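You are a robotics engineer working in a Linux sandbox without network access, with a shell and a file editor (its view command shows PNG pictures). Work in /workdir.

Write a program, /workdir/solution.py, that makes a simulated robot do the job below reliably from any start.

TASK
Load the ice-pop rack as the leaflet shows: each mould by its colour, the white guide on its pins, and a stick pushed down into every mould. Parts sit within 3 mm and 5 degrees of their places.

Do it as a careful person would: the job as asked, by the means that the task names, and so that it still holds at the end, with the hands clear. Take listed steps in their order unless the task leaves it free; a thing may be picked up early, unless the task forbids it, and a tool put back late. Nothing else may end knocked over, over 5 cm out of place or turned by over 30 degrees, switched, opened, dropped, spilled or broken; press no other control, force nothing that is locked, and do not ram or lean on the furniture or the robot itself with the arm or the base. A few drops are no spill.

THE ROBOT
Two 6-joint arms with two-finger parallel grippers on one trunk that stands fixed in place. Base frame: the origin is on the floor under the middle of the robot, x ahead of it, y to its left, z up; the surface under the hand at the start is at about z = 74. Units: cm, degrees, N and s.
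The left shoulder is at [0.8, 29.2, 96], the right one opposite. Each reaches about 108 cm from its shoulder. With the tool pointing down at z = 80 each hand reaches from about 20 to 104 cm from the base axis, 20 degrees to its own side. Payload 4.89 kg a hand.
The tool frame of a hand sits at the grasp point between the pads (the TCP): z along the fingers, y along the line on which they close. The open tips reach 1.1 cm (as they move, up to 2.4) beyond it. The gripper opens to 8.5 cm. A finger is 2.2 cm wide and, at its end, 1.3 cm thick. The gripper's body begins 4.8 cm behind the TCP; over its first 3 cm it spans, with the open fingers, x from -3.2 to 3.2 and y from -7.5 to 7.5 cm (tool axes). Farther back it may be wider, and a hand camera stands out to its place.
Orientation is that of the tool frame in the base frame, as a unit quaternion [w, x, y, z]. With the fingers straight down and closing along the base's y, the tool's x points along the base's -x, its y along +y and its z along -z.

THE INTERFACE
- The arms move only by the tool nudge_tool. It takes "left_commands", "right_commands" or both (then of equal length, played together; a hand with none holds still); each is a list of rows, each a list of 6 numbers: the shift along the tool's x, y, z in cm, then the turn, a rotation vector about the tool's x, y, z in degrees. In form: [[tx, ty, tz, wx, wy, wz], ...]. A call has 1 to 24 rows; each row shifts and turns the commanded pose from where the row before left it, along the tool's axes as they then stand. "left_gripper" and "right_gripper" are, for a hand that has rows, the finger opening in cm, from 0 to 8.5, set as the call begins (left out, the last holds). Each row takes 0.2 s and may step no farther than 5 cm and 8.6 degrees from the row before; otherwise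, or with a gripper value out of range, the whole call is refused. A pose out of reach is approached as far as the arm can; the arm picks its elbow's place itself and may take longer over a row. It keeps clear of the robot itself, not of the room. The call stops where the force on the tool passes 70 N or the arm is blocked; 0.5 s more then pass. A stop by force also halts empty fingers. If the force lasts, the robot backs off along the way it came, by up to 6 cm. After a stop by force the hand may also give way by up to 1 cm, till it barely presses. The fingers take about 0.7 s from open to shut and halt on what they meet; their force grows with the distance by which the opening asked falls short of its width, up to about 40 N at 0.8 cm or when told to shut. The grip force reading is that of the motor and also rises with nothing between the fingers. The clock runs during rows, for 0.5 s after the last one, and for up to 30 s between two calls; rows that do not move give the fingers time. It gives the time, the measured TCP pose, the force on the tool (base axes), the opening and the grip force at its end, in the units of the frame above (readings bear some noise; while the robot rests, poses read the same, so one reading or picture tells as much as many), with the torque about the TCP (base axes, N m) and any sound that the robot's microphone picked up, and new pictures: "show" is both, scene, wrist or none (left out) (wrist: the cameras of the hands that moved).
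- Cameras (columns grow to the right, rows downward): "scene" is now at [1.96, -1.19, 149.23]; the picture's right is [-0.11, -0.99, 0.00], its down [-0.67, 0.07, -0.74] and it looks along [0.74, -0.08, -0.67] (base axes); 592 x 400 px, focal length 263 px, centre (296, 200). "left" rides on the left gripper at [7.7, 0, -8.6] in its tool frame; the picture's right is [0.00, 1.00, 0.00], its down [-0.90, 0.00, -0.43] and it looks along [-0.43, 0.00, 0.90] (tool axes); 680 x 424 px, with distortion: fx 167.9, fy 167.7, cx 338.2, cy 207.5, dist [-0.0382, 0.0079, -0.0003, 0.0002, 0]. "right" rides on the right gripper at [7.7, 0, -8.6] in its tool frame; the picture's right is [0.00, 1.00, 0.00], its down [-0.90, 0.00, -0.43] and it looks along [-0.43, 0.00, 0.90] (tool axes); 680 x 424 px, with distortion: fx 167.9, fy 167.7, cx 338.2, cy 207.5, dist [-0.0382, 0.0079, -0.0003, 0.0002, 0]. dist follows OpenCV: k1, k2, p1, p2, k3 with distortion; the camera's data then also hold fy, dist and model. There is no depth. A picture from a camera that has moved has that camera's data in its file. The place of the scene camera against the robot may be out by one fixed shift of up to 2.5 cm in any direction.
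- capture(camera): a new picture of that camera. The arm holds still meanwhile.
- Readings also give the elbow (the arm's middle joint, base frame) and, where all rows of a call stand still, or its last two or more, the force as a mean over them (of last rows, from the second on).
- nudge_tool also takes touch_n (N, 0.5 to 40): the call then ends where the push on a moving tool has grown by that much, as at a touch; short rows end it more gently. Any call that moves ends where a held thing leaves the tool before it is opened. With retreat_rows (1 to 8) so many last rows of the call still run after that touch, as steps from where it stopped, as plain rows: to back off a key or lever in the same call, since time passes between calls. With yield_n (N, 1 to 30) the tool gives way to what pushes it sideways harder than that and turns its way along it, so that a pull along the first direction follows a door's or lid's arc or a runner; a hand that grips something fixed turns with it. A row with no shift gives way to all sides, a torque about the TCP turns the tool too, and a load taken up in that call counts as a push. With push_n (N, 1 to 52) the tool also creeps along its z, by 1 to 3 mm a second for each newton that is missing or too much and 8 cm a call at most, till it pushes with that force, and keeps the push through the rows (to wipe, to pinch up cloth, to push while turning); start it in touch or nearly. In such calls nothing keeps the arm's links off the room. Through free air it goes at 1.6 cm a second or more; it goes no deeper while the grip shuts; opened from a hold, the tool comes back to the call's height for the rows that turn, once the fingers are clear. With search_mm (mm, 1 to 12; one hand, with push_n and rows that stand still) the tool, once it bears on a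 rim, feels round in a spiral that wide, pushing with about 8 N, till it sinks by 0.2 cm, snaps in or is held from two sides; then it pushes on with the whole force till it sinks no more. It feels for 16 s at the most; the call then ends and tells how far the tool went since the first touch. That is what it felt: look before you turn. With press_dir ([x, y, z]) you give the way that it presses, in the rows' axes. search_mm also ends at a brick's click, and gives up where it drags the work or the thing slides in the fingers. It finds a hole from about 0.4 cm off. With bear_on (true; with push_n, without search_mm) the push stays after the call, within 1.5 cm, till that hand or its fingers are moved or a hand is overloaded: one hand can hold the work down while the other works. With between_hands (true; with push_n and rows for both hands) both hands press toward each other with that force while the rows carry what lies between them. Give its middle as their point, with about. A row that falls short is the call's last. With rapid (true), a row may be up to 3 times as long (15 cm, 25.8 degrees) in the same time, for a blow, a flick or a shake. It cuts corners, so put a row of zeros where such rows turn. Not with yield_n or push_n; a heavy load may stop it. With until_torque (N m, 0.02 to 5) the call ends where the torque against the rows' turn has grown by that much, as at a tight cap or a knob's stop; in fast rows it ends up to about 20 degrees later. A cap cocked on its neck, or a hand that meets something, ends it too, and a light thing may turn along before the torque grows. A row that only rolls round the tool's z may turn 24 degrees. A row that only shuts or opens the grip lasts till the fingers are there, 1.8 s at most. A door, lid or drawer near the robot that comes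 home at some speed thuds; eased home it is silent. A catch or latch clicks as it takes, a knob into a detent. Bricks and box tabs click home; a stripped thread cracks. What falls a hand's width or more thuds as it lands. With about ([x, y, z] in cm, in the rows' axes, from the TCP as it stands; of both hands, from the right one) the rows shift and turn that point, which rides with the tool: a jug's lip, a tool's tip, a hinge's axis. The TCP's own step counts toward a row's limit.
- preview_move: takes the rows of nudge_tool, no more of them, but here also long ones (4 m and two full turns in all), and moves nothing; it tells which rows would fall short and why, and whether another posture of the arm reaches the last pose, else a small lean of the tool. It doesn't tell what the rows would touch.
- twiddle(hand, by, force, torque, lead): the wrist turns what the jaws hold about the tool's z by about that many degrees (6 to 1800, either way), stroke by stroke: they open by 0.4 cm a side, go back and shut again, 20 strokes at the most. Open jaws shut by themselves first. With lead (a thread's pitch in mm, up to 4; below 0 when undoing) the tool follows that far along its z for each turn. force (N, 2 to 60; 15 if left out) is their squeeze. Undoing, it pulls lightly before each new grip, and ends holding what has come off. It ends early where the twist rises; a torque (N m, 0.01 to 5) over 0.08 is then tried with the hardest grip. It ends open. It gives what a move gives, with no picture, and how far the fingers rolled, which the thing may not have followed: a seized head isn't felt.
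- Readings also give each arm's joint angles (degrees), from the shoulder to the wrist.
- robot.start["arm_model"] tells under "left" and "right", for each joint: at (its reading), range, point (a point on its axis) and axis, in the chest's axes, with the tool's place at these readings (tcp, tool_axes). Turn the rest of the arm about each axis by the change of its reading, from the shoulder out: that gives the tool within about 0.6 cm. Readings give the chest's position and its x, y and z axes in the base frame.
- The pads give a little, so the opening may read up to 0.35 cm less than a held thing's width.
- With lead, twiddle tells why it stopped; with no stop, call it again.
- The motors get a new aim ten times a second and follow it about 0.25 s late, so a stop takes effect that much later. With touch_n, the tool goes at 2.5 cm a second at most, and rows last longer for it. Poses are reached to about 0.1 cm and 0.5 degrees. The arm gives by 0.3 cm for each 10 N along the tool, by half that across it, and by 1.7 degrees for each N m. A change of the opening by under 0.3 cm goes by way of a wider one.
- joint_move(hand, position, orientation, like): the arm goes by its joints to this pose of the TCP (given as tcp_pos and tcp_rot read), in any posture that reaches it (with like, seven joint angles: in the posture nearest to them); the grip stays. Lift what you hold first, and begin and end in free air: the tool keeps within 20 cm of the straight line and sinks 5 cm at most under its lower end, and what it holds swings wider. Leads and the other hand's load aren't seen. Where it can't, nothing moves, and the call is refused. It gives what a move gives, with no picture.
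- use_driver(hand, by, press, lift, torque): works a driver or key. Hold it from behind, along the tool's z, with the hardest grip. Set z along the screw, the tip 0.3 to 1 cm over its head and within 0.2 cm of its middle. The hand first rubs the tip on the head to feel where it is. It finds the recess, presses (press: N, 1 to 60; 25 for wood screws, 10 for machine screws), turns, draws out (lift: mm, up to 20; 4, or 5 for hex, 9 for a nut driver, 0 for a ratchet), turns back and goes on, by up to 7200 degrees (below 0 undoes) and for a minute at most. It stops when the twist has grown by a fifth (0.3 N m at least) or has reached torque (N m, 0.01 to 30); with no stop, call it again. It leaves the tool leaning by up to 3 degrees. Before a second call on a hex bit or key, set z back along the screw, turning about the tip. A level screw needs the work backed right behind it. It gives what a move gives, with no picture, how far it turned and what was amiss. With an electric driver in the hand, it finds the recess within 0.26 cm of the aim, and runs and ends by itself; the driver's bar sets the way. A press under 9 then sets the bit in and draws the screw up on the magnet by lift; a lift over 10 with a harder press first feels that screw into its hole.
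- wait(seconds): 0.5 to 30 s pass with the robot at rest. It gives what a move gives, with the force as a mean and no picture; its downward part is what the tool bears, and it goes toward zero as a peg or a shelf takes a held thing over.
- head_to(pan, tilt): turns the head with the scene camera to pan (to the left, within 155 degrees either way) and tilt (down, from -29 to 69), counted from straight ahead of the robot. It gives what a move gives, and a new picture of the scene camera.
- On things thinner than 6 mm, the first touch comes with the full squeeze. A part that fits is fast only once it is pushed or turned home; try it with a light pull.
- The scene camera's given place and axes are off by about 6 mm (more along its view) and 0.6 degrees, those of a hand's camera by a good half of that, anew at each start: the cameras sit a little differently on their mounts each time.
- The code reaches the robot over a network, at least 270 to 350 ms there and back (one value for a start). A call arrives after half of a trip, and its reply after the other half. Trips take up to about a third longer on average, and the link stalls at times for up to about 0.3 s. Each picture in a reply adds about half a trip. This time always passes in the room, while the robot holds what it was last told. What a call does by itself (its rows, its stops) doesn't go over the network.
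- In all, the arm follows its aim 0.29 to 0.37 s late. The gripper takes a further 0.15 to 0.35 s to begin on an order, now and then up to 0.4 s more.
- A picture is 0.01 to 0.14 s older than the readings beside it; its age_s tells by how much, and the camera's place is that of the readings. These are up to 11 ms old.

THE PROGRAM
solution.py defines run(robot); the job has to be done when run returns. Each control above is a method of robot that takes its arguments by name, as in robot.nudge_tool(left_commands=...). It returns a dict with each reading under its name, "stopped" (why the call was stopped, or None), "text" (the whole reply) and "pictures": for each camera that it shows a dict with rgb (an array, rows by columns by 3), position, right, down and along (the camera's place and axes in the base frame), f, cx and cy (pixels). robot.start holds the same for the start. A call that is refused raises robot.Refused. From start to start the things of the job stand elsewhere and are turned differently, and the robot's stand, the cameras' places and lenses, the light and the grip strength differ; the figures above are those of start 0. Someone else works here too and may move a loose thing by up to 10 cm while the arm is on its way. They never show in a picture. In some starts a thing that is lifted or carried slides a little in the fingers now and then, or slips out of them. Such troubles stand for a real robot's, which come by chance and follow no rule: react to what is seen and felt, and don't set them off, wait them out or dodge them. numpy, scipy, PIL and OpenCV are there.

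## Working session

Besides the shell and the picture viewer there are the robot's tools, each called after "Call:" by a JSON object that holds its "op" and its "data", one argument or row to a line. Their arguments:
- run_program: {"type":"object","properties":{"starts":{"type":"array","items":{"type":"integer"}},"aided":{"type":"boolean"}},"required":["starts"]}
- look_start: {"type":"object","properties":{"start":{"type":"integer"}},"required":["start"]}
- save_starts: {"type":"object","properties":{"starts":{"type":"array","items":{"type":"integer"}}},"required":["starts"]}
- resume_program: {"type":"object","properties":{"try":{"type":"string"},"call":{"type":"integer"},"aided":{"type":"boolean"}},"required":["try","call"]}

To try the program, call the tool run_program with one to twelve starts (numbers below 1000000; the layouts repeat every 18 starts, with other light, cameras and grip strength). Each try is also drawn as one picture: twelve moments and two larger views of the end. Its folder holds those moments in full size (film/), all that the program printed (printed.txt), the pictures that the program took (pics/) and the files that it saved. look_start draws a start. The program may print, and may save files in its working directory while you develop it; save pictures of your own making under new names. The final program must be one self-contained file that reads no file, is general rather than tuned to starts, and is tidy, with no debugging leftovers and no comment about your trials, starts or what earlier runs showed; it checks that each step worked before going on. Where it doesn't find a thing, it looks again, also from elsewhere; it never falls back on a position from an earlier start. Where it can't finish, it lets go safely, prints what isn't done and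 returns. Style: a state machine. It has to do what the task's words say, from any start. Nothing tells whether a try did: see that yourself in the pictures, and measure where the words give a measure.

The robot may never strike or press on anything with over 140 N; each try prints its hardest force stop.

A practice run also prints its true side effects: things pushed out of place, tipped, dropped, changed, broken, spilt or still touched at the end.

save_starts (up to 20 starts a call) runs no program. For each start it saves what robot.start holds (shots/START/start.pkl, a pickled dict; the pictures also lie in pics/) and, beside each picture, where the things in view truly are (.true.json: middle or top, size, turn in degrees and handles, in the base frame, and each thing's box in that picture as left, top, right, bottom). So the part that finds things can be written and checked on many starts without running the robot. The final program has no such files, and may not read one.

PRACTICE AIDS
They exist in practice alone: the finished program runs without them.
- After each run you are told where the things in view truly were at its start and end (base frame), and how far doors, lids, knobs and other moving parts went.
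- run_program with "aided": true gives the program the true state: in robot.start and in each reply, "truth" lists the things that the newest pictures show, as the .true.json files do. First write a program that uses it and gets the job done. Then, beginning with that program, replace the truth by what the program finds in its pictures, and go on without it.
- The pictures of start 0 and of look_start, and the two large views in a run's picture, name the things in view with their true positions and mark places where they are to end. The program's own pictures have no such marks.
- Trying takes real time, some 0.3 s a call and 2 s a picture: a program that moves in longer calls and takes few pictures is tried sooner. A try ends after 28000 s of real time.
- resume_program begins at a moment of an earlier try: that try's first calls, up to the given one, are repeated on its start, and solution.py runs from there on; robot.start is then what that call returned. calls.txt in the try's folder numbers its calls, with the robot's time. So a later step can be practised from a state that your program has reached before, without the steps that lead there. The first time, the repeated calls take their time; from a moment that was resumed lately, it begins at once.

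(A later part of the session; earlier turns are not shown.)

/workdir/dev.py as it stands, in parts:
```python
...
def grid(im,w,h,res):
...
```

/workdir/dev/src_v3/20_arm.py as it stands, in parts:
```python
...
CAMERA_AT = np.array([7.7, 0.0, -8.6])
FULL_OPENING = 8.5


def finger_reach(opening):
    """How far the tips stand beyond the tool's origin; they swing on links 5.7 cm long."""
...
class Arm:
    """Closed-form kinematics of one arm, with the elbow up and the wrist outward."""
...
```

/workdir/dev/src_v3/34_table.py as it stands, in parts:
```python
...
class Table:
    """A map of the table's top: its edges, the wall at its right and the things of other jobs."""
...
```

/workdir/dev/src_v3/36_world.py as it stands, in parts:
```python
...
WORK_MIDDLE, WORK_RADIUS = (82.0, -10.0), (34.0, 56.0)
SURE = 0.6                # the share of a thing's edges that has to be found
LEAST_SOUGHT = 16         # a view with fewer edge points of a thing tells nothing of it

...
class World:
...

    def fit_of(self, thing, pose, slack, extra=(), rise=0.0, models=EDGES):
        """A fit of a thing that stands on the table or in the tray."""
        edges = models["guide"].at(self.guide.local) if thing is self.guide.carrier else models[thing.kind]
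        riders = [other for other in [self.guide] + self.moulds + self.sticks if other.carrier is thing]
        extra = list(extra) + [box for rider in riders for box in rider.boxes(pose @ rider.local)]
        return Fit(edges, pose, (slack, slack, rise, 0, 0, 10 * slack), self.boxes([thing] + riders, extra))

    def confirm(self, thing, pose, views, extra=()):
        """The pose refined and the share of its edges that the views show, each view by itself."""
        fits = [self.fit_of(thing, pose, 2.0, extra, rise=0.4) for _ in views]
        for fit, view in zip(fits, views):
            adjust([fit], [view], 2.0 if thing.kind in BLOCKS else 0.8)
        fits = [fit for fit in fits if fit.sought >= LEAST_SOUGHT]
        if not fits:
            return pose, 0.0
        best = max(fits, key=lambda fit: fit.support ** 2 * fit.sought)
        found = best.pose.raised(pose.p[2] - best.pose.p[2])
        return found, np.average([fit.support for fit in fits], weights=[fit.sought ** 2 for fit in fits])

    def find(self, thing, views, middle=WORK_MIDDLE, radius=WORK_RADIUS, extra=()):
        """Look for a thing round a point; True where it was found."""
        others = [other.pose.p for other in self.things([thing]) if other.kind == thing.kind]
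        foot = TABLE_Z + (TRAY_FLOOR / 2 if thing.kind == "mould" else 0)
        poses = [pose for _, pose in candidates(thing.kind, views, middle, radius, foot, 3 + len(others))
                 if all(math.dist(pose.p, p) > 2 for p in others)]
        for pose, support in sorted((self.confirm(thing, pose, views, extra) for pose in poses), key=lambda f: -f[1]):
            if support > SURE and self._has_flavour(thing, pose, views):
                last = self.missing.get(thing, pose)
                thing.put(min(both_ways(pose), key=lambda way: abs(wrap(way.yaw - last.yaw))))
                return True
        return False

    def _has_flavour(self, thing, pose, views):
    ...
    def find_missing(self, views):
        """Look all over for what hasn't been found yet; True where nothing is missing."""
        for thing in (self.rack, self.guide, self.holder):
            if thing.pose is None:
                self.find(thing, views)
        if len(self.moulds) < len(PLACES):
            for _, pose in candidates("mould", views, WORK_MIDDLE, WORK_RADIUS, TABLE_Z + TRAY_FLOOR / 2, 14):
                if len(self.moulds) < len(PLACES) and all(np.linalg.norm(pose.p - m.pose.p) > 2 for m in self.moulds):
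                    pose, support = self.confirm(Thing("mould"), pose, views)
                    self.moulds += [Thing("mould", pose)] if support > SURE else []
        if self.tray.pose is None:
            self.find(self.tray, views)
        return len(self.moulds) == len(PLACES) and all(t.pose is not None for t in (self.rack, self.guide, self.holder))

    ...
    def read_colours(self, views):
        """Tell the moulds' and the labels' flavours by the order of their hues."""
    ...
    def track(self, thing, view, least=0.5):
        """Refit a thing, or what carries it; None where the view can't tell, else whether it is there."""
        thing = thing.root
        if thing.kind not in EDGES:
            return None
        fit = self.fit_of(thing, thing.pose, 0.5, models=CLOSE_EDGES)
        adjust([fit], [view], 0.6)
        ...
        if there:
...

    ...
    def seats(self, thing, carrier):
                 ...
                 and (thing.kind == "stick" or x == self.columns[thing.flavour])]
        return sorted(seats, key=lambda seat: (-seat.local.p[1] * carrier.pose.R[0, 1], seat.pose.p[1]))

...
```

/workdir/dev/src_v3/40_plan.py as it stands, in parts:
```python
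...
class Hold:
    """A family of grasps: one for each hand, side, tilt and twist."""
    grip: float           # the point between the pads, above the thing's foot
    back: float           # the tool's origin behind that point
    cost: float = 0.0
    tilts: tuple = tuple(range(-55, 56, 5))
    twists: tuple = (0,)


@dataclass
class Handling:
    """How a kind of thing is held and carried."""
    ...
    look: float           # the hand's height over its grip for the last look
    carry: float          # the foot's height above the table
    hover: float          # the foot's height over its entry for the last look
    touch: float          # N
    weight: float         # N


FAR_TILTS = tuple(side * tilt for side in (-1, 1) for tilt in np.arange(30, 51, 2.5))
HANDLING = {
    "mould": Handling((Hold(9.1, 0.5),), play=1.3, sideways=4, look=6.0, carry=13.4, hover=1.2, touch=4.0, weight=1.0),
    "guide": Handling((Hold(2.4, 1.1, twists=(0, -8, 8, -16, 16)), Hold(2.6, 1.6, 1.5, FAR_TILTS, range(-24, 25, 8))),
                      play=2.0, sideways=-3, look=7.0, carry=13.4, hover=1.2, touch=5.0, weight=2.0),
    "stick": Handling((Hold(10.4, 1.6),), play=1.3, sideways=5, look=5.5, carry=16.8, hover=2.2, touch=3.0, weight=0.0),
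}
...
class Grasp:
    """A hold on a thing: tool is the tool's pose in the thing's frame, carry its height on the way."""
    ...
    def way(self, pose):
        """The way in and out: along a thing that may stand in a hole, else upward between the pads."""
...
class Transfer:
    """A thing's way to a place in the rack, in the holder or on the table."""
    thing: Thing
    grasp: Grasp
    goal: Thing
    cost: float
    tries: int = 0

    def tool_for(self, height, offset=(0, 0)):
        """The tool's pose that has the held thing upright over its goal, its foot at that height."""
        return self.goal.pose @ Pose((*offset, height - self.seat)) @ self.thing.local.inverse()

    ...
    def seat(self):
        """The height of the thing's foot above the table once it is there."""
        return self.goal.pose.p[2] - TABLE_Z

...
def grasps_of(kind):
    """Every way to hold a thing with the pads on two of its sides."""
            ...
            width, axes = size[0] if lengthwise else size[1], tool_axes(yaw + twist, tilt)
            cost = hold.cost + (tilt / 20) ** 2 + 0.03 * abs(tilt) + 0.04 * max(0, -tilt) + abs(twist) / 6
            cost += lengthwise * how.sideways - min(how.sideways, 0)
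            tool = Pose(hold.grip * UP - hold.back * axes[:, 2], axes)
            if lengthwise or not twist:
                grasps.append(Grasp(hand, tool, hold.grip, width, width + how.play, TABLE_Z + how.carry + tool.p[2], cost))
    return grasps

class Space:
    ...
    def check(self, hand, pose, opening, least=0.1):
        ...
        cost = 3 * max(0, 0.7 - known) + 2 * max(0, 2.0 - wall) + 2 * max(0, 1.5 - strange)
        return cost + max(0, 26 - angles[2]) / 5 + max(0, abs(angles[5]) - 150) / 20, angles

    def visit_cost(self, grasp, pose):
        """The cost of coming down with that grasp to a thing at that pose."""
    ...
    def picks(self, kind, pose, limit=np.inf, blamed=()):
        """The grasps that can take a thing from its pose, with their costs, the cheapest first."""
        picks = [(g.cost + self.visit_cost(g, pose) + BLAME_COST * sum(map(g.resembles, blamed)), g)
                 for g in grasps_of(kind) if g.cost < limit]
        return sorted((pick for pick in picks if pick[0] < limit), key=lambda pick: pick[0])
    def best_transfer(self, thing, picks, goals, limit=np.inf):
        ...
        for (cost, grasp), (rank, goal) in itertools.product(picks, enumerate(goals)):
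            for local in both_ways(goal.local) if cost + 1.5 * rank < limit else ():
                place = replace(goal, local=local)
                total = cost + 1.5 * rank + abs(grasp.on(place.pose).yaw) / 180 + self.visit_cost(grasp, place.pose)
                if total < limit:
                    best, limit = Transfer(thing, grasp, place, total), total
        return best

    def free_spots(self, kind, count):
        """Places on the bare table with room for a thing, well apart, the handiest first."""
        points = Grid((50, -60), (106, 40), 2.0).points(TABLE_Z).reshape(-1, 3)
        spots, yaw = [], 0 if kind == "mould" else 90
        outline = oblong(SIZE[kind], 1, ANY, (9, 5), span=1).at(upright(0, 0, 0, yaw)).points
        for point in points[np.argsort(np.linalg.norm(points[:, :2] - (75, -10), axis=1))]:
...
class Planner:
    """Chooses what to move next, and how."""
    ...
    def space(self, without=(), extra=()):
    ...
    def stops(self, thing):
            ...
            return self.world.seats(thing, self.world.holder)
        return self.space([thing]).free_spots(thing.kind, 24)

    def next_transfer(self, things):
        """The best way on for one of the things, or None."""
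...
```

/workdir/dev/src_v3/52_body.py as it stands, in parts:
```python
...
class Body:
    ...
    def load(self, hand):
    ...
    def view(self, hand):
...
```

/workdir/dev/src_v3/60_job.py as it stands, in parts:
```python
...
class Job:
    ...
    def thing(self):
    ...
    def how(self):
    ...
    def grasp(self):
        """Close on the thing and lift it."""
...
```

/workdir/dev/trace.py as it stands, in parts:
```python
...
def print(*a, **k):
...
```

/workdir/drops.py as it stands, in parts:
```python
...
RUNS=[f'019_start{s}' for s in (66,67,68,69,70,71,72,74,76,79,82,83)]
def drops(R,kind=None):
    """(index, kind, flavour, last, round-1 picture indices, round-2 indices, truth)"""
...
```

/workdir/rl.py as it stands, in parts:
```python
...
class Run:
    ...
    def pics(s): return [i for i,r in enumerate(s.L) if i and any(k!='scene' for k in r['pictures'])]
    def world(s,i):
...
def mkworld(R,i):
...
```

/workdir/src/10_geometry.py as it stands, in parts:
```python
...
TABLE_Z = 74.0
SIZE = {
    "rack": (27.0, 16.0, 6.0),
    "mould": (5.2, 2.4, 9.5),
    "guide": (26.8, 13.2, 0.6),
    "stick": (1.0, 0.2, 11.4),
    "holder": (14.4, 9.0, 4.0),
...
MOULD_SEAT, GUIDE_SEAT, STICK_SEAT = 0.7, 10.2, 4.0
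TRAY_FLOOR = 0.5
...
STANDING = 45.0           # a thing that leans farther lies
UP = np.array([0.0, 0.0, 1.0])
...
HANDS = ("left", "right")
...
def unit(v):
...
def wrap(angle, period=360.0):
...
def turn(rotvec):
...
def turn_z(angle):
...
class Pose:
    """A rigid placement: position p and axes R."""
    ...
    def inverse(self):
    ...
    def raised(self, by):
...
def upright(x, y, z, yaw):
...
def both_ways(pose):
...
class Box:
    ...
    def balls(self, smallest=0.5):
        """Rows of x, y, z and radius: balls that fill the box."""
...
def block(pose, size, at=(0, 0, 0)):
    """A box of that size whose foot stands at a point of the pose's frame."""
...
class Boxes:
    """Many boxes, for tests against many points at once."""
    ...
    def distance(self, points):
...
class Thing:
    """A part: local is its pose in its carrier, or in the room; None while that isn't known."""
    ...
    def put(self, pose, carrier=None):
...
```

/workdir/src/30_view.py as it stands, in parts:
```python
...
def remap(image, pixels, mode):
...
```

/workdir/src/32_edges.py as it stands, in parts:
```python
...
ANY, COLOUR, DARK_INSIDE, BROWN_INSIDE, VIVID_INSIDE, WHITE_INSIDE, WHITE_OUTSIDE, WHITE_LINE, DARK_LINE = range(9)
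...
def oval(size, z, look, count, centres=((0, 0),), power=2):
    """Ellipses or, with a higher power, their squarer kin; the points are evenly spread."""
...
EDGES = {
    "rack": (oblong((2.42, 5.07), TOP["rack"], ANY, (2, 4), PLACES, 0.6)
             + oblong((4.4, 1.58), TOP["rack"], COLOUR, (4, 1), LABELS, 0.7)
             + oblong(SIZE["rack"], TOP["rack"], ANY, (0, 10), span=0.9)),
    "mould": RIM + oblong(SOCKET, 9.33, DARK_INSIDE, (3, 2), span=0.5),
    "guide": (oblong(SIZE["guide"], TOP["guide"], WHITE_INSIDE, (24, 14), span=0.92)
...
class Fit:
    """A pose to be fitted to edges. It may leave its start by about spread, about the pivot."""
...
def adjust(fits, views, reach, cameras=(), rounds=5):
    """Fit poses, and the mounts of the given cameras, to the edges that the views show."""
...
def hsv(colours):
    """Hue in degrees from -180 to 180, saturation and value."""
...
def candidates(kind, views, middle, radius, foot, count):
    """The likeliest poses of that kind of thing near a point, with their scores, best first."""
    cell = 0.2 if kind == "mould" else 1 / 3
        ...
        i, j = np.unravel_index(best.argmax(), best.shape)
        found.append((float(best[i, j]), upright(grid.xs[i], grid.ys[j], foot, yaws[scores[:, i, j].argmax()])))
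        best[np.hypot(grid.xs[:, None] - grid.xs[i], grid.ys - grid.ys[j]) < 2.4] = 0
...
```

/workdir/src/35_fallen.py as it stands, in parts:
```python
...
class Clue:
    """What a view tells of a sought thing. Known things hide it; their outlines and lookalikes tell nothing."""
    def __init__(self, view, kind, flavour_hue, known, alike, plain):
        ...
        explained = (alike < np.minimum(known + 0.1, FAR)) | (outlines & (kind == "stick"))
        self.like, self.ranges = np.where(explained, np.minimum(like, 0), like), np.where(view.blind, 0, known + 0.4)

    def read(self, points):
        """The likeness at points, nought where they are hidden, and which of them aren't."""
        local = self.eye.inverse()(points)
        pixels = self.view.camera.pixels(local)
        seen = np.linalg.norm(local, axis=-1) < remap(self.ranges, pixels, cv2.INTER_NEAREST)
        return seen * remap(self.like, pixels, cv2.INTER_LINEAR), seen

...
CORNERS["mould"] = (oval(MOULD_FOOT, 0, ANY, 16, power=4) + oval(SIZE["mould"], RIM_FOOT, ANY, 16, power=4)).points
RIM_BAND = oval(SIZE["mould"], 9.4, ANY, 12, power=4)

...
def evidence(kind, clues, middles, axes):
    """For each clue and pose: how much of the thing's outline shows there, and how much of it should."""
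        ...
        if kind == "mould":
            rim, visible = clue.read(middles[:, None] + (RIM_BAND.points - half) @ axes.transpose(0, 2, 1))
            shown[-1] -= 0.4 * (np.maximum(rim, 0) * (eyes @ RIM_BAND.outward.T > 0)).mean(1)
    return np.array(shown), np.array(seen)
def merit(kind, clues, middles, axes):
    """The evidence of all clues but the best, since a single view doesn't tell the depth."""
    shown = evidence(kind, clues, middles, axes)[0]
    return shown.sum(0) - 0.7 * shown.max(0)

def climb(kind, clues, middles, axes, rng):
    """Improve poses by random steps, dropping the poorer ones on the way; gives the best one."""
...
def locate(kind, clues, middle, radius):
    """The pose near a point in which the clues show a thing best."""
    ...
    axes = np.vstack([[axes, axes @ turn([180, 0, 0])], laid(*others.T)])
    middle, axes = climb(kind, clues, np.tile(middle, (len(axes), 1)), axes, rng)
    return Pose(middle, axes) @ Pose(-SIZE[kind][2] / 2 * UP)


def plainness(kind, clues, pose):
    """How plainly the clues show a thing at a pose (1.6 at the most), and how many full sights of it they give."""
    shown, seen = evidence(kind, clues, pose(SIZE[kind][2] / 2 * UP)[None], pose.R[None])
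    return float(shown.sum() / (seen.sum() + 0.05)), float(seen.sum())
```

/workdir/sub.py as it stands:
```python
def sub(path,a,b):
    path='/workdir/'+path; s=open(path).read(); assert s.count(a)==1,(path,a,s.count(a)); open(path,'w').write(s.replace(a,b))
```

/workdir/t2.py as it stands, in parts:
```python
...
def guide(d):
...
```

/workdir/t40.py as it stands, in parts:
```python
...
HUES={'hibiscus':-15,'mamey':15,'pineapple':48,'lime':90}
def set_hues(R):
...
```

```bash
cd /workdir; python3 - <<'EOF'
exec(open('/workdir/sub.py').read())
f='src/35_fallen.py'
sub(f,'''        self.like, self.ranges = np.where(explained, np.minimum(like, 0), like), np.where(view.blind, 0, known + 0.4)

    def read(self, points):
        """The likeness at points, nought where they are hidden, and which of them aren't."""''','''        self.like, self.ranges = np.where(explained, np.minimum(like, 0), like), np.where(view.blind, 0, known + 0.4)
        _, saturation, value = hsv(view.rgb)
        self.white = np.clip(np.minimum((0.42 - saturation) / 0.15, (value - 0.5) / 0.15), -1, 1)

    def read(self, points, white=False):
        """The likeness or the whiteness at points, nought where they are hidden, and which of them aren't."""''')
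sub(f,"seen * remap(self.like, pixels","seen * remap(self.white if white else self.like, pixels")
sub(f,'''            rim, visible = clue.read(middles[:, None] + (RIM_BAND.points - half) @ axes.transpose(0, 2, 1))
            shown[-1] -= 0.4 * (np.maximum(rim, 0) * (eyes @ RIM_BAND.outward.T > 0)).mean(1)''','''            rim = clue.read(middles[:, None] + (RIM_BAND.points - half) @ axes.transpose(0, 2, 1), white=True)[0]
            shown[-1] += 0.4 * (rim * (unit(eyes - half) @ RIM_BAND.outward.T > 0.2)).mean(1)''')
sub(f,'RIM_BAND = oval(SIZE["mould"], 9.4, ANY, 12, power=4)','RIM_BAND = oval(SIZE["mould"], 9.32, ANY, 20, power=4)')
EOF
K="72/305 76/159 67/37 69/178 71/34 83/83 67/878 68/94 74/445 82/495 76/86 69/29 71/121 66/208"
export OMP_NUM_THREADS=1 OPENBLAS_NUM_THREADS=1; (python3 t41.py mould 0 $K > /tmp/m0 2>&1 & python3 t41.py mould 1 $K > /tmp/m1 2>&1; wait); cat /tmp/m0 /tmp/m1
```

```text
66  208 hibi r1 1.40/2.2 e 0.2 | r2 1.30/5.2 e [-0.1  0.1  0.1] lean 3/0 xz -0.04
68   94 mame r1 1.47/3.9 e 0.3 | r2 1.51/7.8 e [0.  0.2 0.2] lean 90/89 xz 0.08
72  305 pine r1 1.35/4.0 e 0.2 | r2 1.41/8.0 e [-0.1  0.1 -0. ] lean 91/89 xz 0.02
76   86 mame r1 0.55/3.9 e 83.3 | truth [15.6, 13.3, 5.7]
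76  159 pine r1 1.47/4.0 e 0.6 | r2 1.48/8.0 e [-0.3  0.1  0.4] lean 97/89 xz -0.23
82  495 hibi r1 1.14/2.7 e 0.5 | r2 1.22/5.6 e [0.6 0.  0.1] lean 6/0 xz -0.10
9.822622299194336
67   37 mame r1 1.38/3.9 e 0.3 | r2 1.43/7.8 e [0.  0.1 0.3] lean 89/89 xz 0.04
67  878 lime r1 1.14/3.8 e 0.3 | r2 1.21/7.8 e [-0.2  0.   0.2] lean 59/60 xz -0.85
69   29 mame r1 0.72/4.0 e 112.7 | truth [-28.5, 28.5, 1.1]
69  178 pine r1 1.02/3.5 e 0.3 | r2 1.04/7.1 e [-0.  -0.1 -0.1] lean 87/89 xz -0.14
71   34 mame r1 1.18/3.6 e 1.0 | r2 1.29/7.4 e [-0.1  0.1  0.1] lean 75/72 xz 0.11
71  121 hibi r1 0.84/4.0 e 0.3 | r2 0.78/8.0 e [ 0.1 -0.1  0.2] lean 2/0 xz -0.01
74  445 hibi r1 0.72/4.0 e 16.6 | r2 1.22/4.0 e [0.  0.4 0.1] lean 16/19 xz -0.14
83   83 mame r1 1.52/3.4 e 0.4 | r2 1.53/7.0 e [-0.1  0.1  0.3] lean 89/88 xz -0.64
8.600370168685913
```

```bash
cd /workdir && python3 - <<'EOF'
exec(open('/workdir/sub.py').read())
f='src/35_fallen.py'
sub(f,'''    """The evidence of all clues but the best, since a single view doesn't tell the depth."""
    shown = evidence(kind, clues, middles, axes)[0]
    return shown.sum(0) - 0.7 * shown.max(0)''','''    """The evidence, less that of the best clue, which alone tells no depth; lying flat is likelier."""
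    shown = evidence(kind, clues, middles, axes)[0]
    askew = np.sqrt(np.maximum(1 - np.abs(axes[:, 2]).max(1), 0))
    return shown.sum(0) - 0.7 * shown.max(0) - 0.15 * len(clues) * np.minimum(askew, 0.2)''')
sub(f,'''    middle, axes = climb(kind, clues, np.tile(middle, (len(axes), 1)), axes, rng)
    return Pose(middle, axes) @ Pose(-SIZE[kind][2] / 2 * UP)
''','''    middle, axes = climb(kind, clues, np.tile(middle, (len(axes), 1)), axes, rng)
    if kind != "mould" and axes[2, 2] < 0:
        axes = axes @ turn([180, 0, 0])
    if kind == "stick" and axes[2, 2] < 0.9:
        axes = axes @ turn_z(-math.degrees(math.atan2(axes[2, 0], axes[2, 1])))
    return Pose(middle, axes) @ Pose(-SIZE[kind][2] / 2 * UP)
''')

f='src/36_world.py'
sub(f,'''LEAST_SOUGHT = 16 ''','''PLAIN = {"mould": 0.9, "stick": 0.62}      # how plainly a thing has to show where it lies
LEAST_SOUGHT = 16 ''')
sub(f,'''    def find(self, thing, views, middle=WORK_MIDDLE, radius=WORK_RADIUS, extra=()):
        """Look for a thing round a point; True where it was found."""
        others = [other.pose.p for other in self.things([thing]) if other.kind == thing.kind]
        foot = TABLE_Z + (TRAY_FLOOR / 2 if thing.kind == "mould" else 0)
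        poses = [pose for _, pose in candidates(thing.kind, views, middle, radius, foot, 3 + len(others))
                 if all(math.dist(pose.p, p) > 2 for p in others)]
        for pose, support in sorted((self.confirm(thing, pose, views, extra) for pose in poses), key=lambda f: -f[1]):
            if support > SURE and self._has_flavour(thing, pose, views):
                last = self.missing.get(thing, pose)
                thing.put(min(both_ways(pose), key=lambda way: abs(wrap(way.yaw - last.yaw))))
                return True
        return False
''','''    def find(self, thing, views, middle=WORK_MIDDLE, radius=WORK_RADIUS):
        """Look for a thing that stands upright, round a point; True where it was found."""
        if thing.kind == "stick":
            return self._find_in_slot(thing, views)
        others = [other.pose.p for other in self.things([thing]) if other.kind == thing.kind]
        kind, foot = ("guide", GUIDE_SEAT) if thing is self.guide.carrier else (thing.kind, 0.0)
        poses = [pose.raised(-foot) for pose in candidates(kind, views, middle, radius, TABLE_Z + foot, 3 + len(others))]
        return self._accept_upright(thing, [p for p in poses if all(math.dist(p.p, q) > 2 for q in others)], views)

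    def _accept_upright(self, thing, poses, views):
        for pose, support in sorted((self.confirm(thing, self._grounded(thing, pose), views) for pose in poses),
                                    key=lambda found: -found[1]):
            if support > SURE and self._has_flavour(thing, pose, views):
                last = self.missing.get(thing, pose)
                thing.put(min(both_ways(pose), key=lambda way: abs(wrap(way.yaw - last.yaw))))
                return True
        return False

    def _grounded(self, thing, pose):
        """The pose stood upright under its top, on the table or, a mould, in the rack or the tray there."""
        floors = [(self.rack, MOULD_SEAT), (self.tray, TRAY_FLOOR)] if thing.kind == "mould" else []
        top = pose(SIZE[thing.kind][2] * UP)
        floor = max((height for other, height in floors if other.pose
                     and (np.abs(other.pose.inverse()(top)[:2]) < np.array(SIZE[other.kind][:2]) / 2).all()), default=0)
        return upright(*top[:2], TABLE_Z + floor, pose.yaw)

    def clues(self, thing, views, without=()):
        others = self.things([thing, *without])
        alike = [t for t in others if t.name == thing.name or (thing.flavour == "mamey" and t is self.holder)]
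        plain = [t for t in others if t in (self.guide, self.holder, self.tray)]
        boxes = [Boxes([Box(box.pose, box.half + grow) for t in things for box in t.boxes()])
                 for things, grow in ((others, 0), (alike, 0.3), (plain, 0))]
        return [Clue(view, thing.kind, self.hues.get(thing.flavour), *boxes) for view in views]

    def guess(self, thing, views, middle, radius):
        """The likeliest pose, round a point, of a thing that may have fallen."""
        return locate(thing.kind, self.clues(thing, views), middle, radius)

    def accept(self, thing, pose, views):
        """Take a guessed pose where the views bear it out; True if so."""
        if thing is self.guide:
            fit = Fit(EDGES["guide"], pose, (1, 1, 1, 5, 5, 5), self.boxes([thing]))
            adjust([fit], views, 1.0)
            thing.put(fit.pose if fit.support > 0.45 else None)
        elif pose.lean < 6 and pose.p[2] < TABLE_Z + 1.5 and thing.kind == "mould":
            self._accept_upright(thing, [pose], views)
        elif pose.lean > 12 or thing.kind == "mould":
            shows, sights = plainness(thing.kind, self.clues(thing, views), pose)
            thing.put(pose if shows > PLAIN[thing.kind] and sights > 2.8 else None)
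        return thing.pose is not None

    def _find_in_slot(self, stick, views):
        """Look for a stick in the free slots. One in the rack counts as loose, since it hasn't been pushed down."""
        carriers = [carrier for carrier in (self.holder, self.guide.carrier) if carrier and carrier.pose]
        clues = self.clues(stick, views)
        found = [(*plainness("stick", clues, seat.pose), seat) for carrier in carriers for seat in self.seats(stick, carrier)]
        shows, _, seat = max((each for each in found if each[1] > 1), key=lambda each: each[0], default=(0, 0, None))
        if shows > 0.4:
            stick.put(seat.pose, self.holder if seat.carrier is self.holder else None)
        return shows > 0.4

    def sticks_not_seen(self, views):
        """The sticks that the views don't show where they should be."""
        clues = self.clues(self.sticks[0], views, self.sticks)
        return [stick for stick in self.sticks if plainness("stick", clues, stick.pose)[0] < 0.3]
''')
sub(f,"for _, pose in candidates(\"mould\", views","for pose in candidates(\"mould\", views")
sub(f,'''    def fit_of(self, thing, pose, slack, extra=(), rise=0.0, models=EDGES):''','''    def fit_of(self, thing, pose, slack, rise=0.0, models=EDGES):''')
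sub(f,"extra = list(extra) + [box for rider","extra = [box for rider")
sub(f,"    def confirm(self, thing, pose, views, extra=()):","    def confirm(self, thing, pose, views):")
sub(f,"self.fit_of(thing, pose, 2.0, extra, rise=0.4)","self.fit_of(thing, pose, 2.0, rise=0.4)")
sub(f,'''        if thing.kind not in EDGES:
            return None
''','''        if thing.kind in PLAIN and thing.pose.lean > 1:
            shows, sights = plainness(thing.kind, self.clues(thing, [view]), thing.pose)
            return shows > 0 if sights > 0.4 else None
        if thing.kind not in EDGES:
            return None
''')
sub(f,'''        return sorted(seats, key=''','''        loose = Boxes([box for other in self.things([thing]) if other.kind in PLAIN and other.carrier is None
                       for box in other.boxes()])
        seats = [seat for seat in seats if loose.distance(block(seat.pose, np.add(SIZE[thing.kind], 4 * UP)).balls()[:, :3]).min()
                 > SIZE[thing.kind][1] / 2 + 0.2]
        return sorted(seats, key=''')
f='src/32_edges.py'
sub(f,"near a point, with their scores, best first","near a point, best first")
sub(f,"found.append((float(best[i, j]), upright(grid.xs[i], grid.ys[j], foot, yaws[scores[:, i, j].argmax()])))","found.append(upright(grid.xs[i], grid.ys[j], foot, yaws[scores[:, i, j].argmax()]))")

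f='src/40_plan.py'
sub(f,'''    """A family of grasps: one for each hand, side, tilt and twist."""
    grip: float           # the point between the pads, above the thing's foot
    back: float           # the tool's origin behind that point
    cost: float = 0.0
    tilts: tuple = tuple(range(-55, 56, 5))
    twists: tuple = (0,)
''','''    """A family of grasps: one for each hand, side, tilt and twist."""
    grip: float           # the point between the pads, above the thing's foot
    back: float           # the tool's origin behind that point
    cost: float = 0.0
    tilts: tuple = tuple(range(-55, 56, 5))
    twists: tuple = (0,)
    low: bool = False     # for a thing that lies; back then tells how far the pads' lowest corner stays above its middle
''')
sub(f,'''HANDLING = {
    "mould": Handling((Hold(9.1, 0.5),), play=1.3, sideways=4, look=6.0, carry=13.4, hover=1.2, touch=4.0, weight=1.0),''','''LOW_TILTS = tuple(side * tilt for side in (-1, 1) for tilt in range(45, 86, 5))
HANDLING = {
    "mould": Handling((Hold(9.1, 0.5), Hold(8.4, -0.8, 0.0, LOW_TILTS, low=True), Hold(6.8, -0.8, 1.5, LOW_TILTS, low=True)),
                      play=1.3, sideways=4, look=6.0, carry=13.4, hover=1.2, touch=4.0, weight=1.0),''')
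sub(f,'''    "stick": Handling((Hold(10.4, 1.6),), play=1.3, sideways=5,''','''    "stick": Handling((Hold(10.4, 1.6), Hold(10.4, 0.3, 0.0, LOW_TILTS, low=True), Hold(8.9, 0.3, 1.5, LOW_TILTS, low=True)),
                      play=1.3, sideways=5,''')
sub(f,'''    carry: float
    cost: float

    def on''','''    carry: float
    low: bool
    cost: float

    def on''')
sub(f,'''    """A thing's way to a place in the rack, in the holder or on the table."""
    thing: Thing
    grasp: Grasp
    goal: Thing
    cost: float
''','''    """A thing's way to a place in the rack, in the holder or on the table; it slides the last bit if let go short."""
    thing: Thing
    grasp: Grasp
    goal: Thing
    cost: float
    short: float = 0.0
''')
sub(f,"Pose((*offset, height - self.seat))","Pose((*offset, height - self.seat + self.short))")
sub(f,'''        """The height of the thing's foot above the table once it is there."""
        return self.goal.pose.p[2] - TABLE_Z''','''        """The height of the thing's foot above the table where it is let go."""
        return self.goal.pose.p[2] - TABLE_Z + self.short''')
sub(f,'''            cost = hold.cost + (tilt / 20) ** 2 + 0.03 * abs(tilt) + 0.04 * max(0, -tilt) + abs(twist) / 6
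            cost += lengthwise * how.sideways - min(how.sideways, 0)
            tool = Pose(hold.grip * UP - hold.back * axes[:, 2], axes)
            if lengthwise or not twist:
                grasps.append(Grasp(hand, tool, hold.grip, width, width + how.play, TABLE_Z + how.carry + tool.p[2], cost))
''','''            if hold.low:
                inward = unit(axes[:, 2] * [1, 1, 0])
                corner = axes @ (np.sign(axes[:, 0] @ inward) * FINGER_WIDTH / 2, 0, finger_reach(width))
                offset, cost = corner + hold.back * inward, ((abs(tilt) - 50) / 15) ** 2
            else:
                offset, cost = hold.back * axes[:, 2], (tilt / 20) ** 2 + 0.03 * abs(tilt) + abs(twist) / 6
                cost += lengthwise * how.sideways - min(how.sideways, 0)
            tool, cost = Pose(hold.grip * UP - offset, axes), cost + hold.cost + 0.04 * max(0, -tilt)
            if lengthwise or not (twist or (hold.low and kind == "stick")):
                carry = TABLE_Z + how.carry + tool.p[2]
                grasps.append(Grasp(hand, tool, hold.grip, width, width + how.play, carry, hold.low, cost))
''')
sub(f,"for g in grasps_of(kind) if g.cost < limit]","for g in grasps_of(kind) if g.cost < limit and (pose.lean > 25 or not g.low)]")
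sub(f,'''            for local in both_ways(goal.local) if cost + 1.5 * rank < limit else ():
                place = replace(goal, local=local)
                total = cost + 1.5 * rank + abs(grasp.on(place.pose).yaw) / 180 + self.visit_cost(grasp, place.pose)
                if total < limit:
                    best, limit = Transfer(thing, grasp, place, total), total
''','''            shorts = (0, 2, 4) if grasp.low and thing.kind == "stick" else (0,)
            for local, short in itertools.product(both_ways(goal.local), shorts) if cost + 1.5 * rank < limit else ():
                place = replace(goal, local=local)
                total = cost + 1.5 * rank + short + abs(grasp.on(place.pose).yaw) / 180
                total += self.visit_cost(grasp, place.pose.raised(short))
                if total < limit:
                    best, limit = Transfer(thing, grasp, place, total, short), total
''')
sub(f,'''        return cost + max(0, 26 - angles[2]) / 5 + max(0, abs(angles[5]) - 150) / 20, angles''',
'''        cramped = max(0, 26 - angles[2]) / 5 + max(0, abs(angles[4] - 90) - 55) / 4 + max(0, abs(angles[5]) - 150) / 20
        return cost + cramped, angles''')
sub(f,'''        spots, yaw = [], 0 if kind == "mould" else 90
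''','''        spots, yaw = [], 0 if kind == "mould" else 90
''')
sub(f,'''        return self.space([thing]).free_spots(thing.kind, 24)
''','''        spots = self.space([thing]).free_spots(thing.kind, 24)
        turns = (0, 45, 90, 135) if thing.pose.lean > STANDING else (0,)
        return [replace(spot, local=spot.local @ upright(0, 0, 0, yaw)) for spot in spots for yaw in turns]

    def choose_top(self, stick):
        """Of a stick that lies, take the end for its top by which it is best taken."""
        ends = [stick.pose, stick.pose @ Pose(SIZE["stick"][2] * UP, turn([180, 0, 0]))]
        ways = []
        for end in ends:
            stick.put(end)
            ways.append(self.next_transfer([stick]))
        stick.put(ends[np.argmin([way.cost if way else np.inf for way in ways])])
''')
f='src/20_arm.py'
sub(f,"FULL_OPENING = 8.5\n","FULL_OPENING, FINGER_WIDTH = 8.5, 2.2\n")
EOF
cat > t44.py <<'EOF'
exec(open('/workdir/t40.py').read())
kind=sys.argv[1]; out={}
for name in RUNS[int(sys.argv[2])::2]:
    R=Run(name); set_hues(R); seen=[]
    i0=next(i for i,r in enumerate(R.L) if 'world' in r); w0=mkworld(R,i0); V0=[R.view(j) for j in R.pics() if j<=i0]; table=Table(V0,w0.things()); w0.read_colours(V0)
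    for i,k,f,p,a,b,T in drops(R):
        if k!=kind or not b or T['tilt']<10: continue
        w=mkworld(R,i); w.hues=dict(HUES); w.columns=w0.columns; w.table=table; w.sticks=w.sticks[:sum(x[0]=='stick' for x in R.world(i))]
        t=Thing(k,flavour=f); (w.moulds if k=='mould' else w.sticks).append(t); V=[R.view(j) for j in a+b]
        P=w.guess(t,V,np.array(T['centre']),5); ok=w.accept(t,P,V)
        print(name[-2:],i,ok,np.round(P(SIZE[k][2]/2*UP)-T['centre'],1),round(P.lean),T['tilt'],flush=True)
        if ok: out[name[-2:],i]=(w,t,{h:Arm(h,R.L[0]) for h in HANDS})
pickle.dump(out,open(f'/workdir/fallen_{kind}{sys.argv[2]}.pkl','wb'))
EOF
export OMP_NUM_THREADS=1 OPENBLAS_NUM_THREADS=1; (python3 t44.py mould 0 > /tmp/m0 2>&1 & python3 t44.py mould 1 > /tmp/m1 2>&1; wait); cat /tmp/m0 /tmp/m1
```

```text
66 504 True [ 0. -0. -0.] 92 89
68 53 True [-0.1  0.1  0.1] 90 89
68 94 True [0.  0.2 0.3] 90 89
70 516 True [ 0.2  0.  -0.1] 90 89
72 199 True [-0.2 -0.1  0.1] 90 88
72 305 True [-0.1  0.1 -0. ] 91 89
76 70 True [ 0. -0.  0.] 91 89
76 159 True [-0.3 -0.1  0.3] 94 89
82 440 True [-0.2  0.1  0.1] 92 89
67 37 True [0.  0.1 0.3] 89 89
67 477 True [0.1 0.2 0.1] 90 89
67 878 True [-0.2 -0.   0.2] 59 60
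67 918 True [-0.1 -0.   0. ] 62 60
67 1016 True [-0.  -0.1 -0.1] 32 34
69 178 True [-0.  -0.1 -0.1] 87 89
71 34 True [-0.1  0.1  0. ] 74 72
71 89 True [-0.2 -0.1  0. ] 89 89
74 57 True [-0.   0.2  0.1] 89 89
74 381 True [-0.1 -0.1  0.2] 91 89
74 419 True [-0.1  0.2  0.1] 36 37
74 445 True [-0.   0.3  0.2] 17 19
79 35 True [-0.1  0.1 -0. ] 90 89
79 271 True [-0.   0.   0.2] 15 15
79 293 True [-0.   0.1  0. ] 90 89
79 900 True [-0.  -0.  -0.1] 89 89
83 83 True [-0.1  0.1  0.3] 89 88
83 124 True [0.1 0.2 0. ] 88 88
```

```bash
cd /workdir; export OMP_NUM_THREADS=1 OPENBLAS_NUM_THREADS=1; (python3 t44.py stick 0 > /tmp/s0 2>&1 & python3 t44.py stick 1 > /tmp/s1 2>&1; wait); cat /tmp/s0 /tmp/s1
```

```text
66 584 True [-0.1  0.1  0.1] 90 90
66 637 True [ 0.  -0.  -0.1] 90 90
68 248 True [ 0.2 -0.   0.1] 66 114
68 427 True [ 0.1  0.  -0.1] 90 91
70 689 True [ 0.1  0.  -0.1] 87 93
70 725 True [ 0.3 -0.1 -0.1] 88 90
70 761 True [ 0.1  0.  -0. ] 53 53
76 198 True [ 0.   0.1 -0. ] 90 90
76 236 True [-0.   0.1  0.1] 89 90
76 273 True [-2.7  4.4 -0.3] 90 90
76 311 True [-0.   0.1  0.1] 90 90
82 568 True [-0.1 -0.   0. ] 90 90
82 607 True [-0.1  0.   0.1] 90 90
82 643 True [0.  0.1 0. ] 89 90
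82 738 True [-0. -0. -0.] 89 90
69 219 True [0.1 0.  0.1] 90 90
69 256 False [0.2 0.1 0.2] 85 95
69 294 True [ 0.1 -0.1 -0.2] 79 78
71 196 True [-0.1 -0.1  0.1] 90 90
71 233 True [-1.2  4.7 -0.1] 90 89
71 277 True [-0.1 -0.   0.1] 90 90
74 510 True [0. 0. 0.] 90 90
74 546 True [ 2.  -2.4  4.2] 90 90
74 659 True [-0. -0. -0.] 90 90
74 760 True [-0.1  0.   0. ] 90 90
74 938 True [-4.3 -1.6 -4.1] 90 43
79 984 True [-0.   0.2  0.1] 20 20
83 214 True [ 0. -0. -0.] 90 90
83 251 True [ 0.1 -0.1 -0.1] 88 92
83 321 True [0.1 0.1 0.1] 89 90
```

```bash
cd /workdir; cat > t45.py <<'EOF'
exec(open('/workdir/load.py').read())
kind=sys.argv[1]
def desc(t):
    g=t.grasp; return f"{g.hand} w{g.width} grip {g.grip} low {g.low} tilt {np.degrees(np.arctan2(-g.tool.R[2,0], -g.tool.R[2,2])):.0f} cost {t.cost:.1f} -> {t.goal.carrier and t.goal.carrier.kind} short {t.short}"
for key,(w,t,arms) in pickle.load(open(f'fallen_{kind}{sys.argv[2]}.pkl','rb')).items():
    if len(sys.argv)>3 and '%s/%d'%key not in sys.argv[3:]: continue
    p=Planner(w,arms); t0=time.time()
    if kind=='stick' and t.pose.lean>STANDING: p.choose_top(t)
    tr=p.next_transfer([t]); c=t.pose(SIZE[kind][2]/2*UP)
    print(*key,np.round(c),round(t.pose.lean),len(p.space([t]).picks(kind,t.pose)),len(w.seats(t,w.rack)),tr and desc(tr),'%.0fs'%(time.time()-t0),flush=True)
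EOF
export OMP_NUM_THREADS=1 OPENBLAS_NUM_THREADS=1; (timeout 550 python3 t45.py mould 0 > /tmp/m0 2>&1 & timeout 550 python3 t45.py mould 1 > /tmp/m1 2>&1; wait); cat /tmp/m0 /tmp/m1
```

```text
66 504 [72. -8. 78.] 92 0 1 None 2s
68 53 [79. 15. 75.] 90 0 2 None 0s
68 94 [95.  0. 79.] 90 3 1 right w5.2 grip 8.4 low True tilt 60 cost 5.9 -> None short 0 1s
70 516 [72. -5. 81.] 90 72 1 left w5.2 grip 8.4 low True tilt 50 cost 5.4 -> None short 0 2s
72 199 [ 92. -13.  77.] 90 0 2 None 0s
72 305 [78. 12. 78.] 91 54 1 right w5.2 grip 8.4 low True tilt 45 cost 6.1 -> None short 0 3s
76 70 [99. 12. 75.] 91 0 1 None 0s
76 159 [103.  20.  75.] 94 0 1 None 0s
82 440 [102. -19.  76.] 92 0 2 None 0s
67 37 [71. -9. 81.] 89 0 2 None 1s
67 477 [ 70. -10.  81.] 90 0 2 None 1s
67 878 [83.  4. 78.] 59 16 2 left w2.4 grip 8.4 low True tilt 65 cost 4.2 -> rack short 0 1s
67 918 [ 70. -24.  83.] 62 49 2 right w5.2 grip 8.4 low True tilt -45 cost 3.0 -> rack short 0 1s
67 1016 [ 71. -23.  84.] 32 166 2 right w2.4 grip 9.1 low False tilt -0 cost 0.0 -> rack short 0 1s
69 178 [ 64. -31.  75.] 87 0 1 None 1s
71 34 [81.  5. 80.] 74 64 2 right w5.2 grip 8.4 low True tilt 50 cost 1.1 -> rack short 0 1s
71 89 [66. 24. 75.] 89 36 1 left w5.2 grip 8.4 low True tilt 50 cost 5.1 -> None short 0 2s
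74 57 [ 73. -14.  81.] 89 0 1 None 1s
74 381 [74. 27. 75.] 91 36 1 left w5.2 grip 8.4 low True tilt 70 cost 14.5 -> None short 0 3s
74 419 [ 80. -19.  83.] 36 81 2 right w5.2 grip 8.4 low True tilt 45 cost 3.9 -> rack short 0 1s
74 445 [ 80. -21.  80.] 17 31 2 right w5.2 grip 9.1 low False tilt -0 cost 4.5 -> rack short 0 1s
79 35 [71.  1. 81.] 90 52 2 right w5.2 grip 8.4 low True tilt -50 cost 4.9 -> rack short 0 1s
79 271 [68. -4. 80.] 15 83 2 left w2.4 grip 9.1 low False tilt -0 cost 0.0 -> rack short 0 1s
79 293 [ 69. -10.  81.] 90 48 2 right w5.2 grip 8.4 low True tilt 60 cost 6.3 -> None short 0 2s
79 900 [65.  6. 85.] 89 58 2 left w5.2 grip 8.4 low True tilt -45 cost 4.0 -> rack short 0 1s
83 83 [ 79. -13.  76.] 89 0 1 None 0s
83 124 [72. -7. 76.] 88 0 2 None 1s
```

```bash
cd /workdir; export OMP_NUM_THREADS=1 OPENBLAS_NUM_THREADS=1; (timeout 550 python3 t45.py stick 0 > /tmp/s0 2>&1 & timeout 550 python3 t45.py stick 1 > /tmp/s1 2>&1; wait); cat /tmp/s0 /tmp/s1
```

```text
66 584 [ 62. -44.  74.] 90 10 7 left w1.0 grip 10.4 low True tilt 50 cost 2.5 -> rack short 0 1s
66 637 [ 64. -20.  85.] 90 72 6 left w1.0 grip 10.4 low True tilt 50 cost 1.7 -> rack short 0 2s
68 248 [ 85. -35.  77.] 66 2 8 right w1.0 grip 8.9 low True tilt -65 cost 16.4 -> rack short 2 1s
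68 427 [ 86. -26.  85.] 90 18 6 right w1.0 grip 10.4 low True tilt 45 cost 2.6 -> rack short 0 1s
70 689 [ 76. -31.  74.] 87 0 8 None 1s
70 725 [ 85. -24.  80.] 88 2 7 right w1.0 grip 10.4 low True tilt -85 cost 24.0 -> rack short 4 1s
70 761 [ 80. -30.  82.] 53 26 6 right w1.0 grip 10.4 low True tilt 45 cost 2.2 -> rack short 0 1s
76 198 [ 74. -13.  85.] 90 18 8 right w1.0 grip 10.4 low True tilt 50 cost 1.5 -> rack short 0 1s
76 236 [ 65. -38.  74.] 89 24 7 right w1.0 grip 8.9 low True tilt 60 cost 11.1 -> rack short 4 3s
76 273 [ 74. -13.  85.] 90 36 6 right w1.0 grip 10.4 low True tilt 55 cost 4.3 -> rack short 0 1s
76 311 [ 72. -36.  74.] 90 0 5 None 1s
82 568 [ 80. -29.  85.] 90 36 8 right w1.0 grip 10.4 low True tilt 50 cost 1.4 -> rack short 0 1s
82 607 [ 77. -43.  74.] 90 0 7 None 0s
82 643 [ 95. -39.  74.] 89 0 6 None 1s
82 738 [105. -32.  74.] 89 0 6 None 0s
69 219 [ 71. -15.  85.] 90 36 8 right w1.0 grip 10.4 low True tilt 50 cost 1.0 -> rack short 0 1s
69 294 [ 70. -30.  79.] 79 0 6 None 1s
71 196 [ 75. -13.  85.] 90 32 8 left w1.0 grip 10.4 low True tilt 50 cost 1.1 -> rack short 0 1s
71 233 [ 75. -12.  85.] 90 32 7 left w1.0 grip 10.4 low True tilt 50 cost 2.3 -> rack short 0 1s
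71 277 [79. -5. 85.] 90 24 6 left w1.0 grip 10.4 low True tilt 50 cost 3.4 -> rack short 0 1s
74 510 [ 79. -36.  78.] 90 0 8 None 1s
74 546 [ 79. -36.  78.] 90 0 7 None 1s
74 659 [ 77. -27.  85.] 90 34 7 left w1.0 grip 8.9 low True tilt 50 cost 5.1 -> rack short 0 2s
74 760 [ 73. -42.  74.] 90 0 7 None 1s
74 938 [ 78. -37.  78.] 90 1 7 right w1.0 grip 10.4 low True tilt 70 cost 12.6 -> rack short 0 0s
79 984 [ 71. -31.  84.] 20 104 8 right w0.2 grip 10.4 low False tilt -10 cost 2.7 -> rack short 0 1s
83 214 [ 79. -34.  85.] 90 18 8 right w1.0 grip 10.4 low True tilt 70 cost 9.6 -> rack short 0 1s
83 251 [ 83. -34.  85.] 92 32 7 right w1.0 grip 10.4 low True tilt 50 cost 3.4 -> rack short 0 1s
83 321 [ 90. -22.  74.] 89 0 5 None 1s
```

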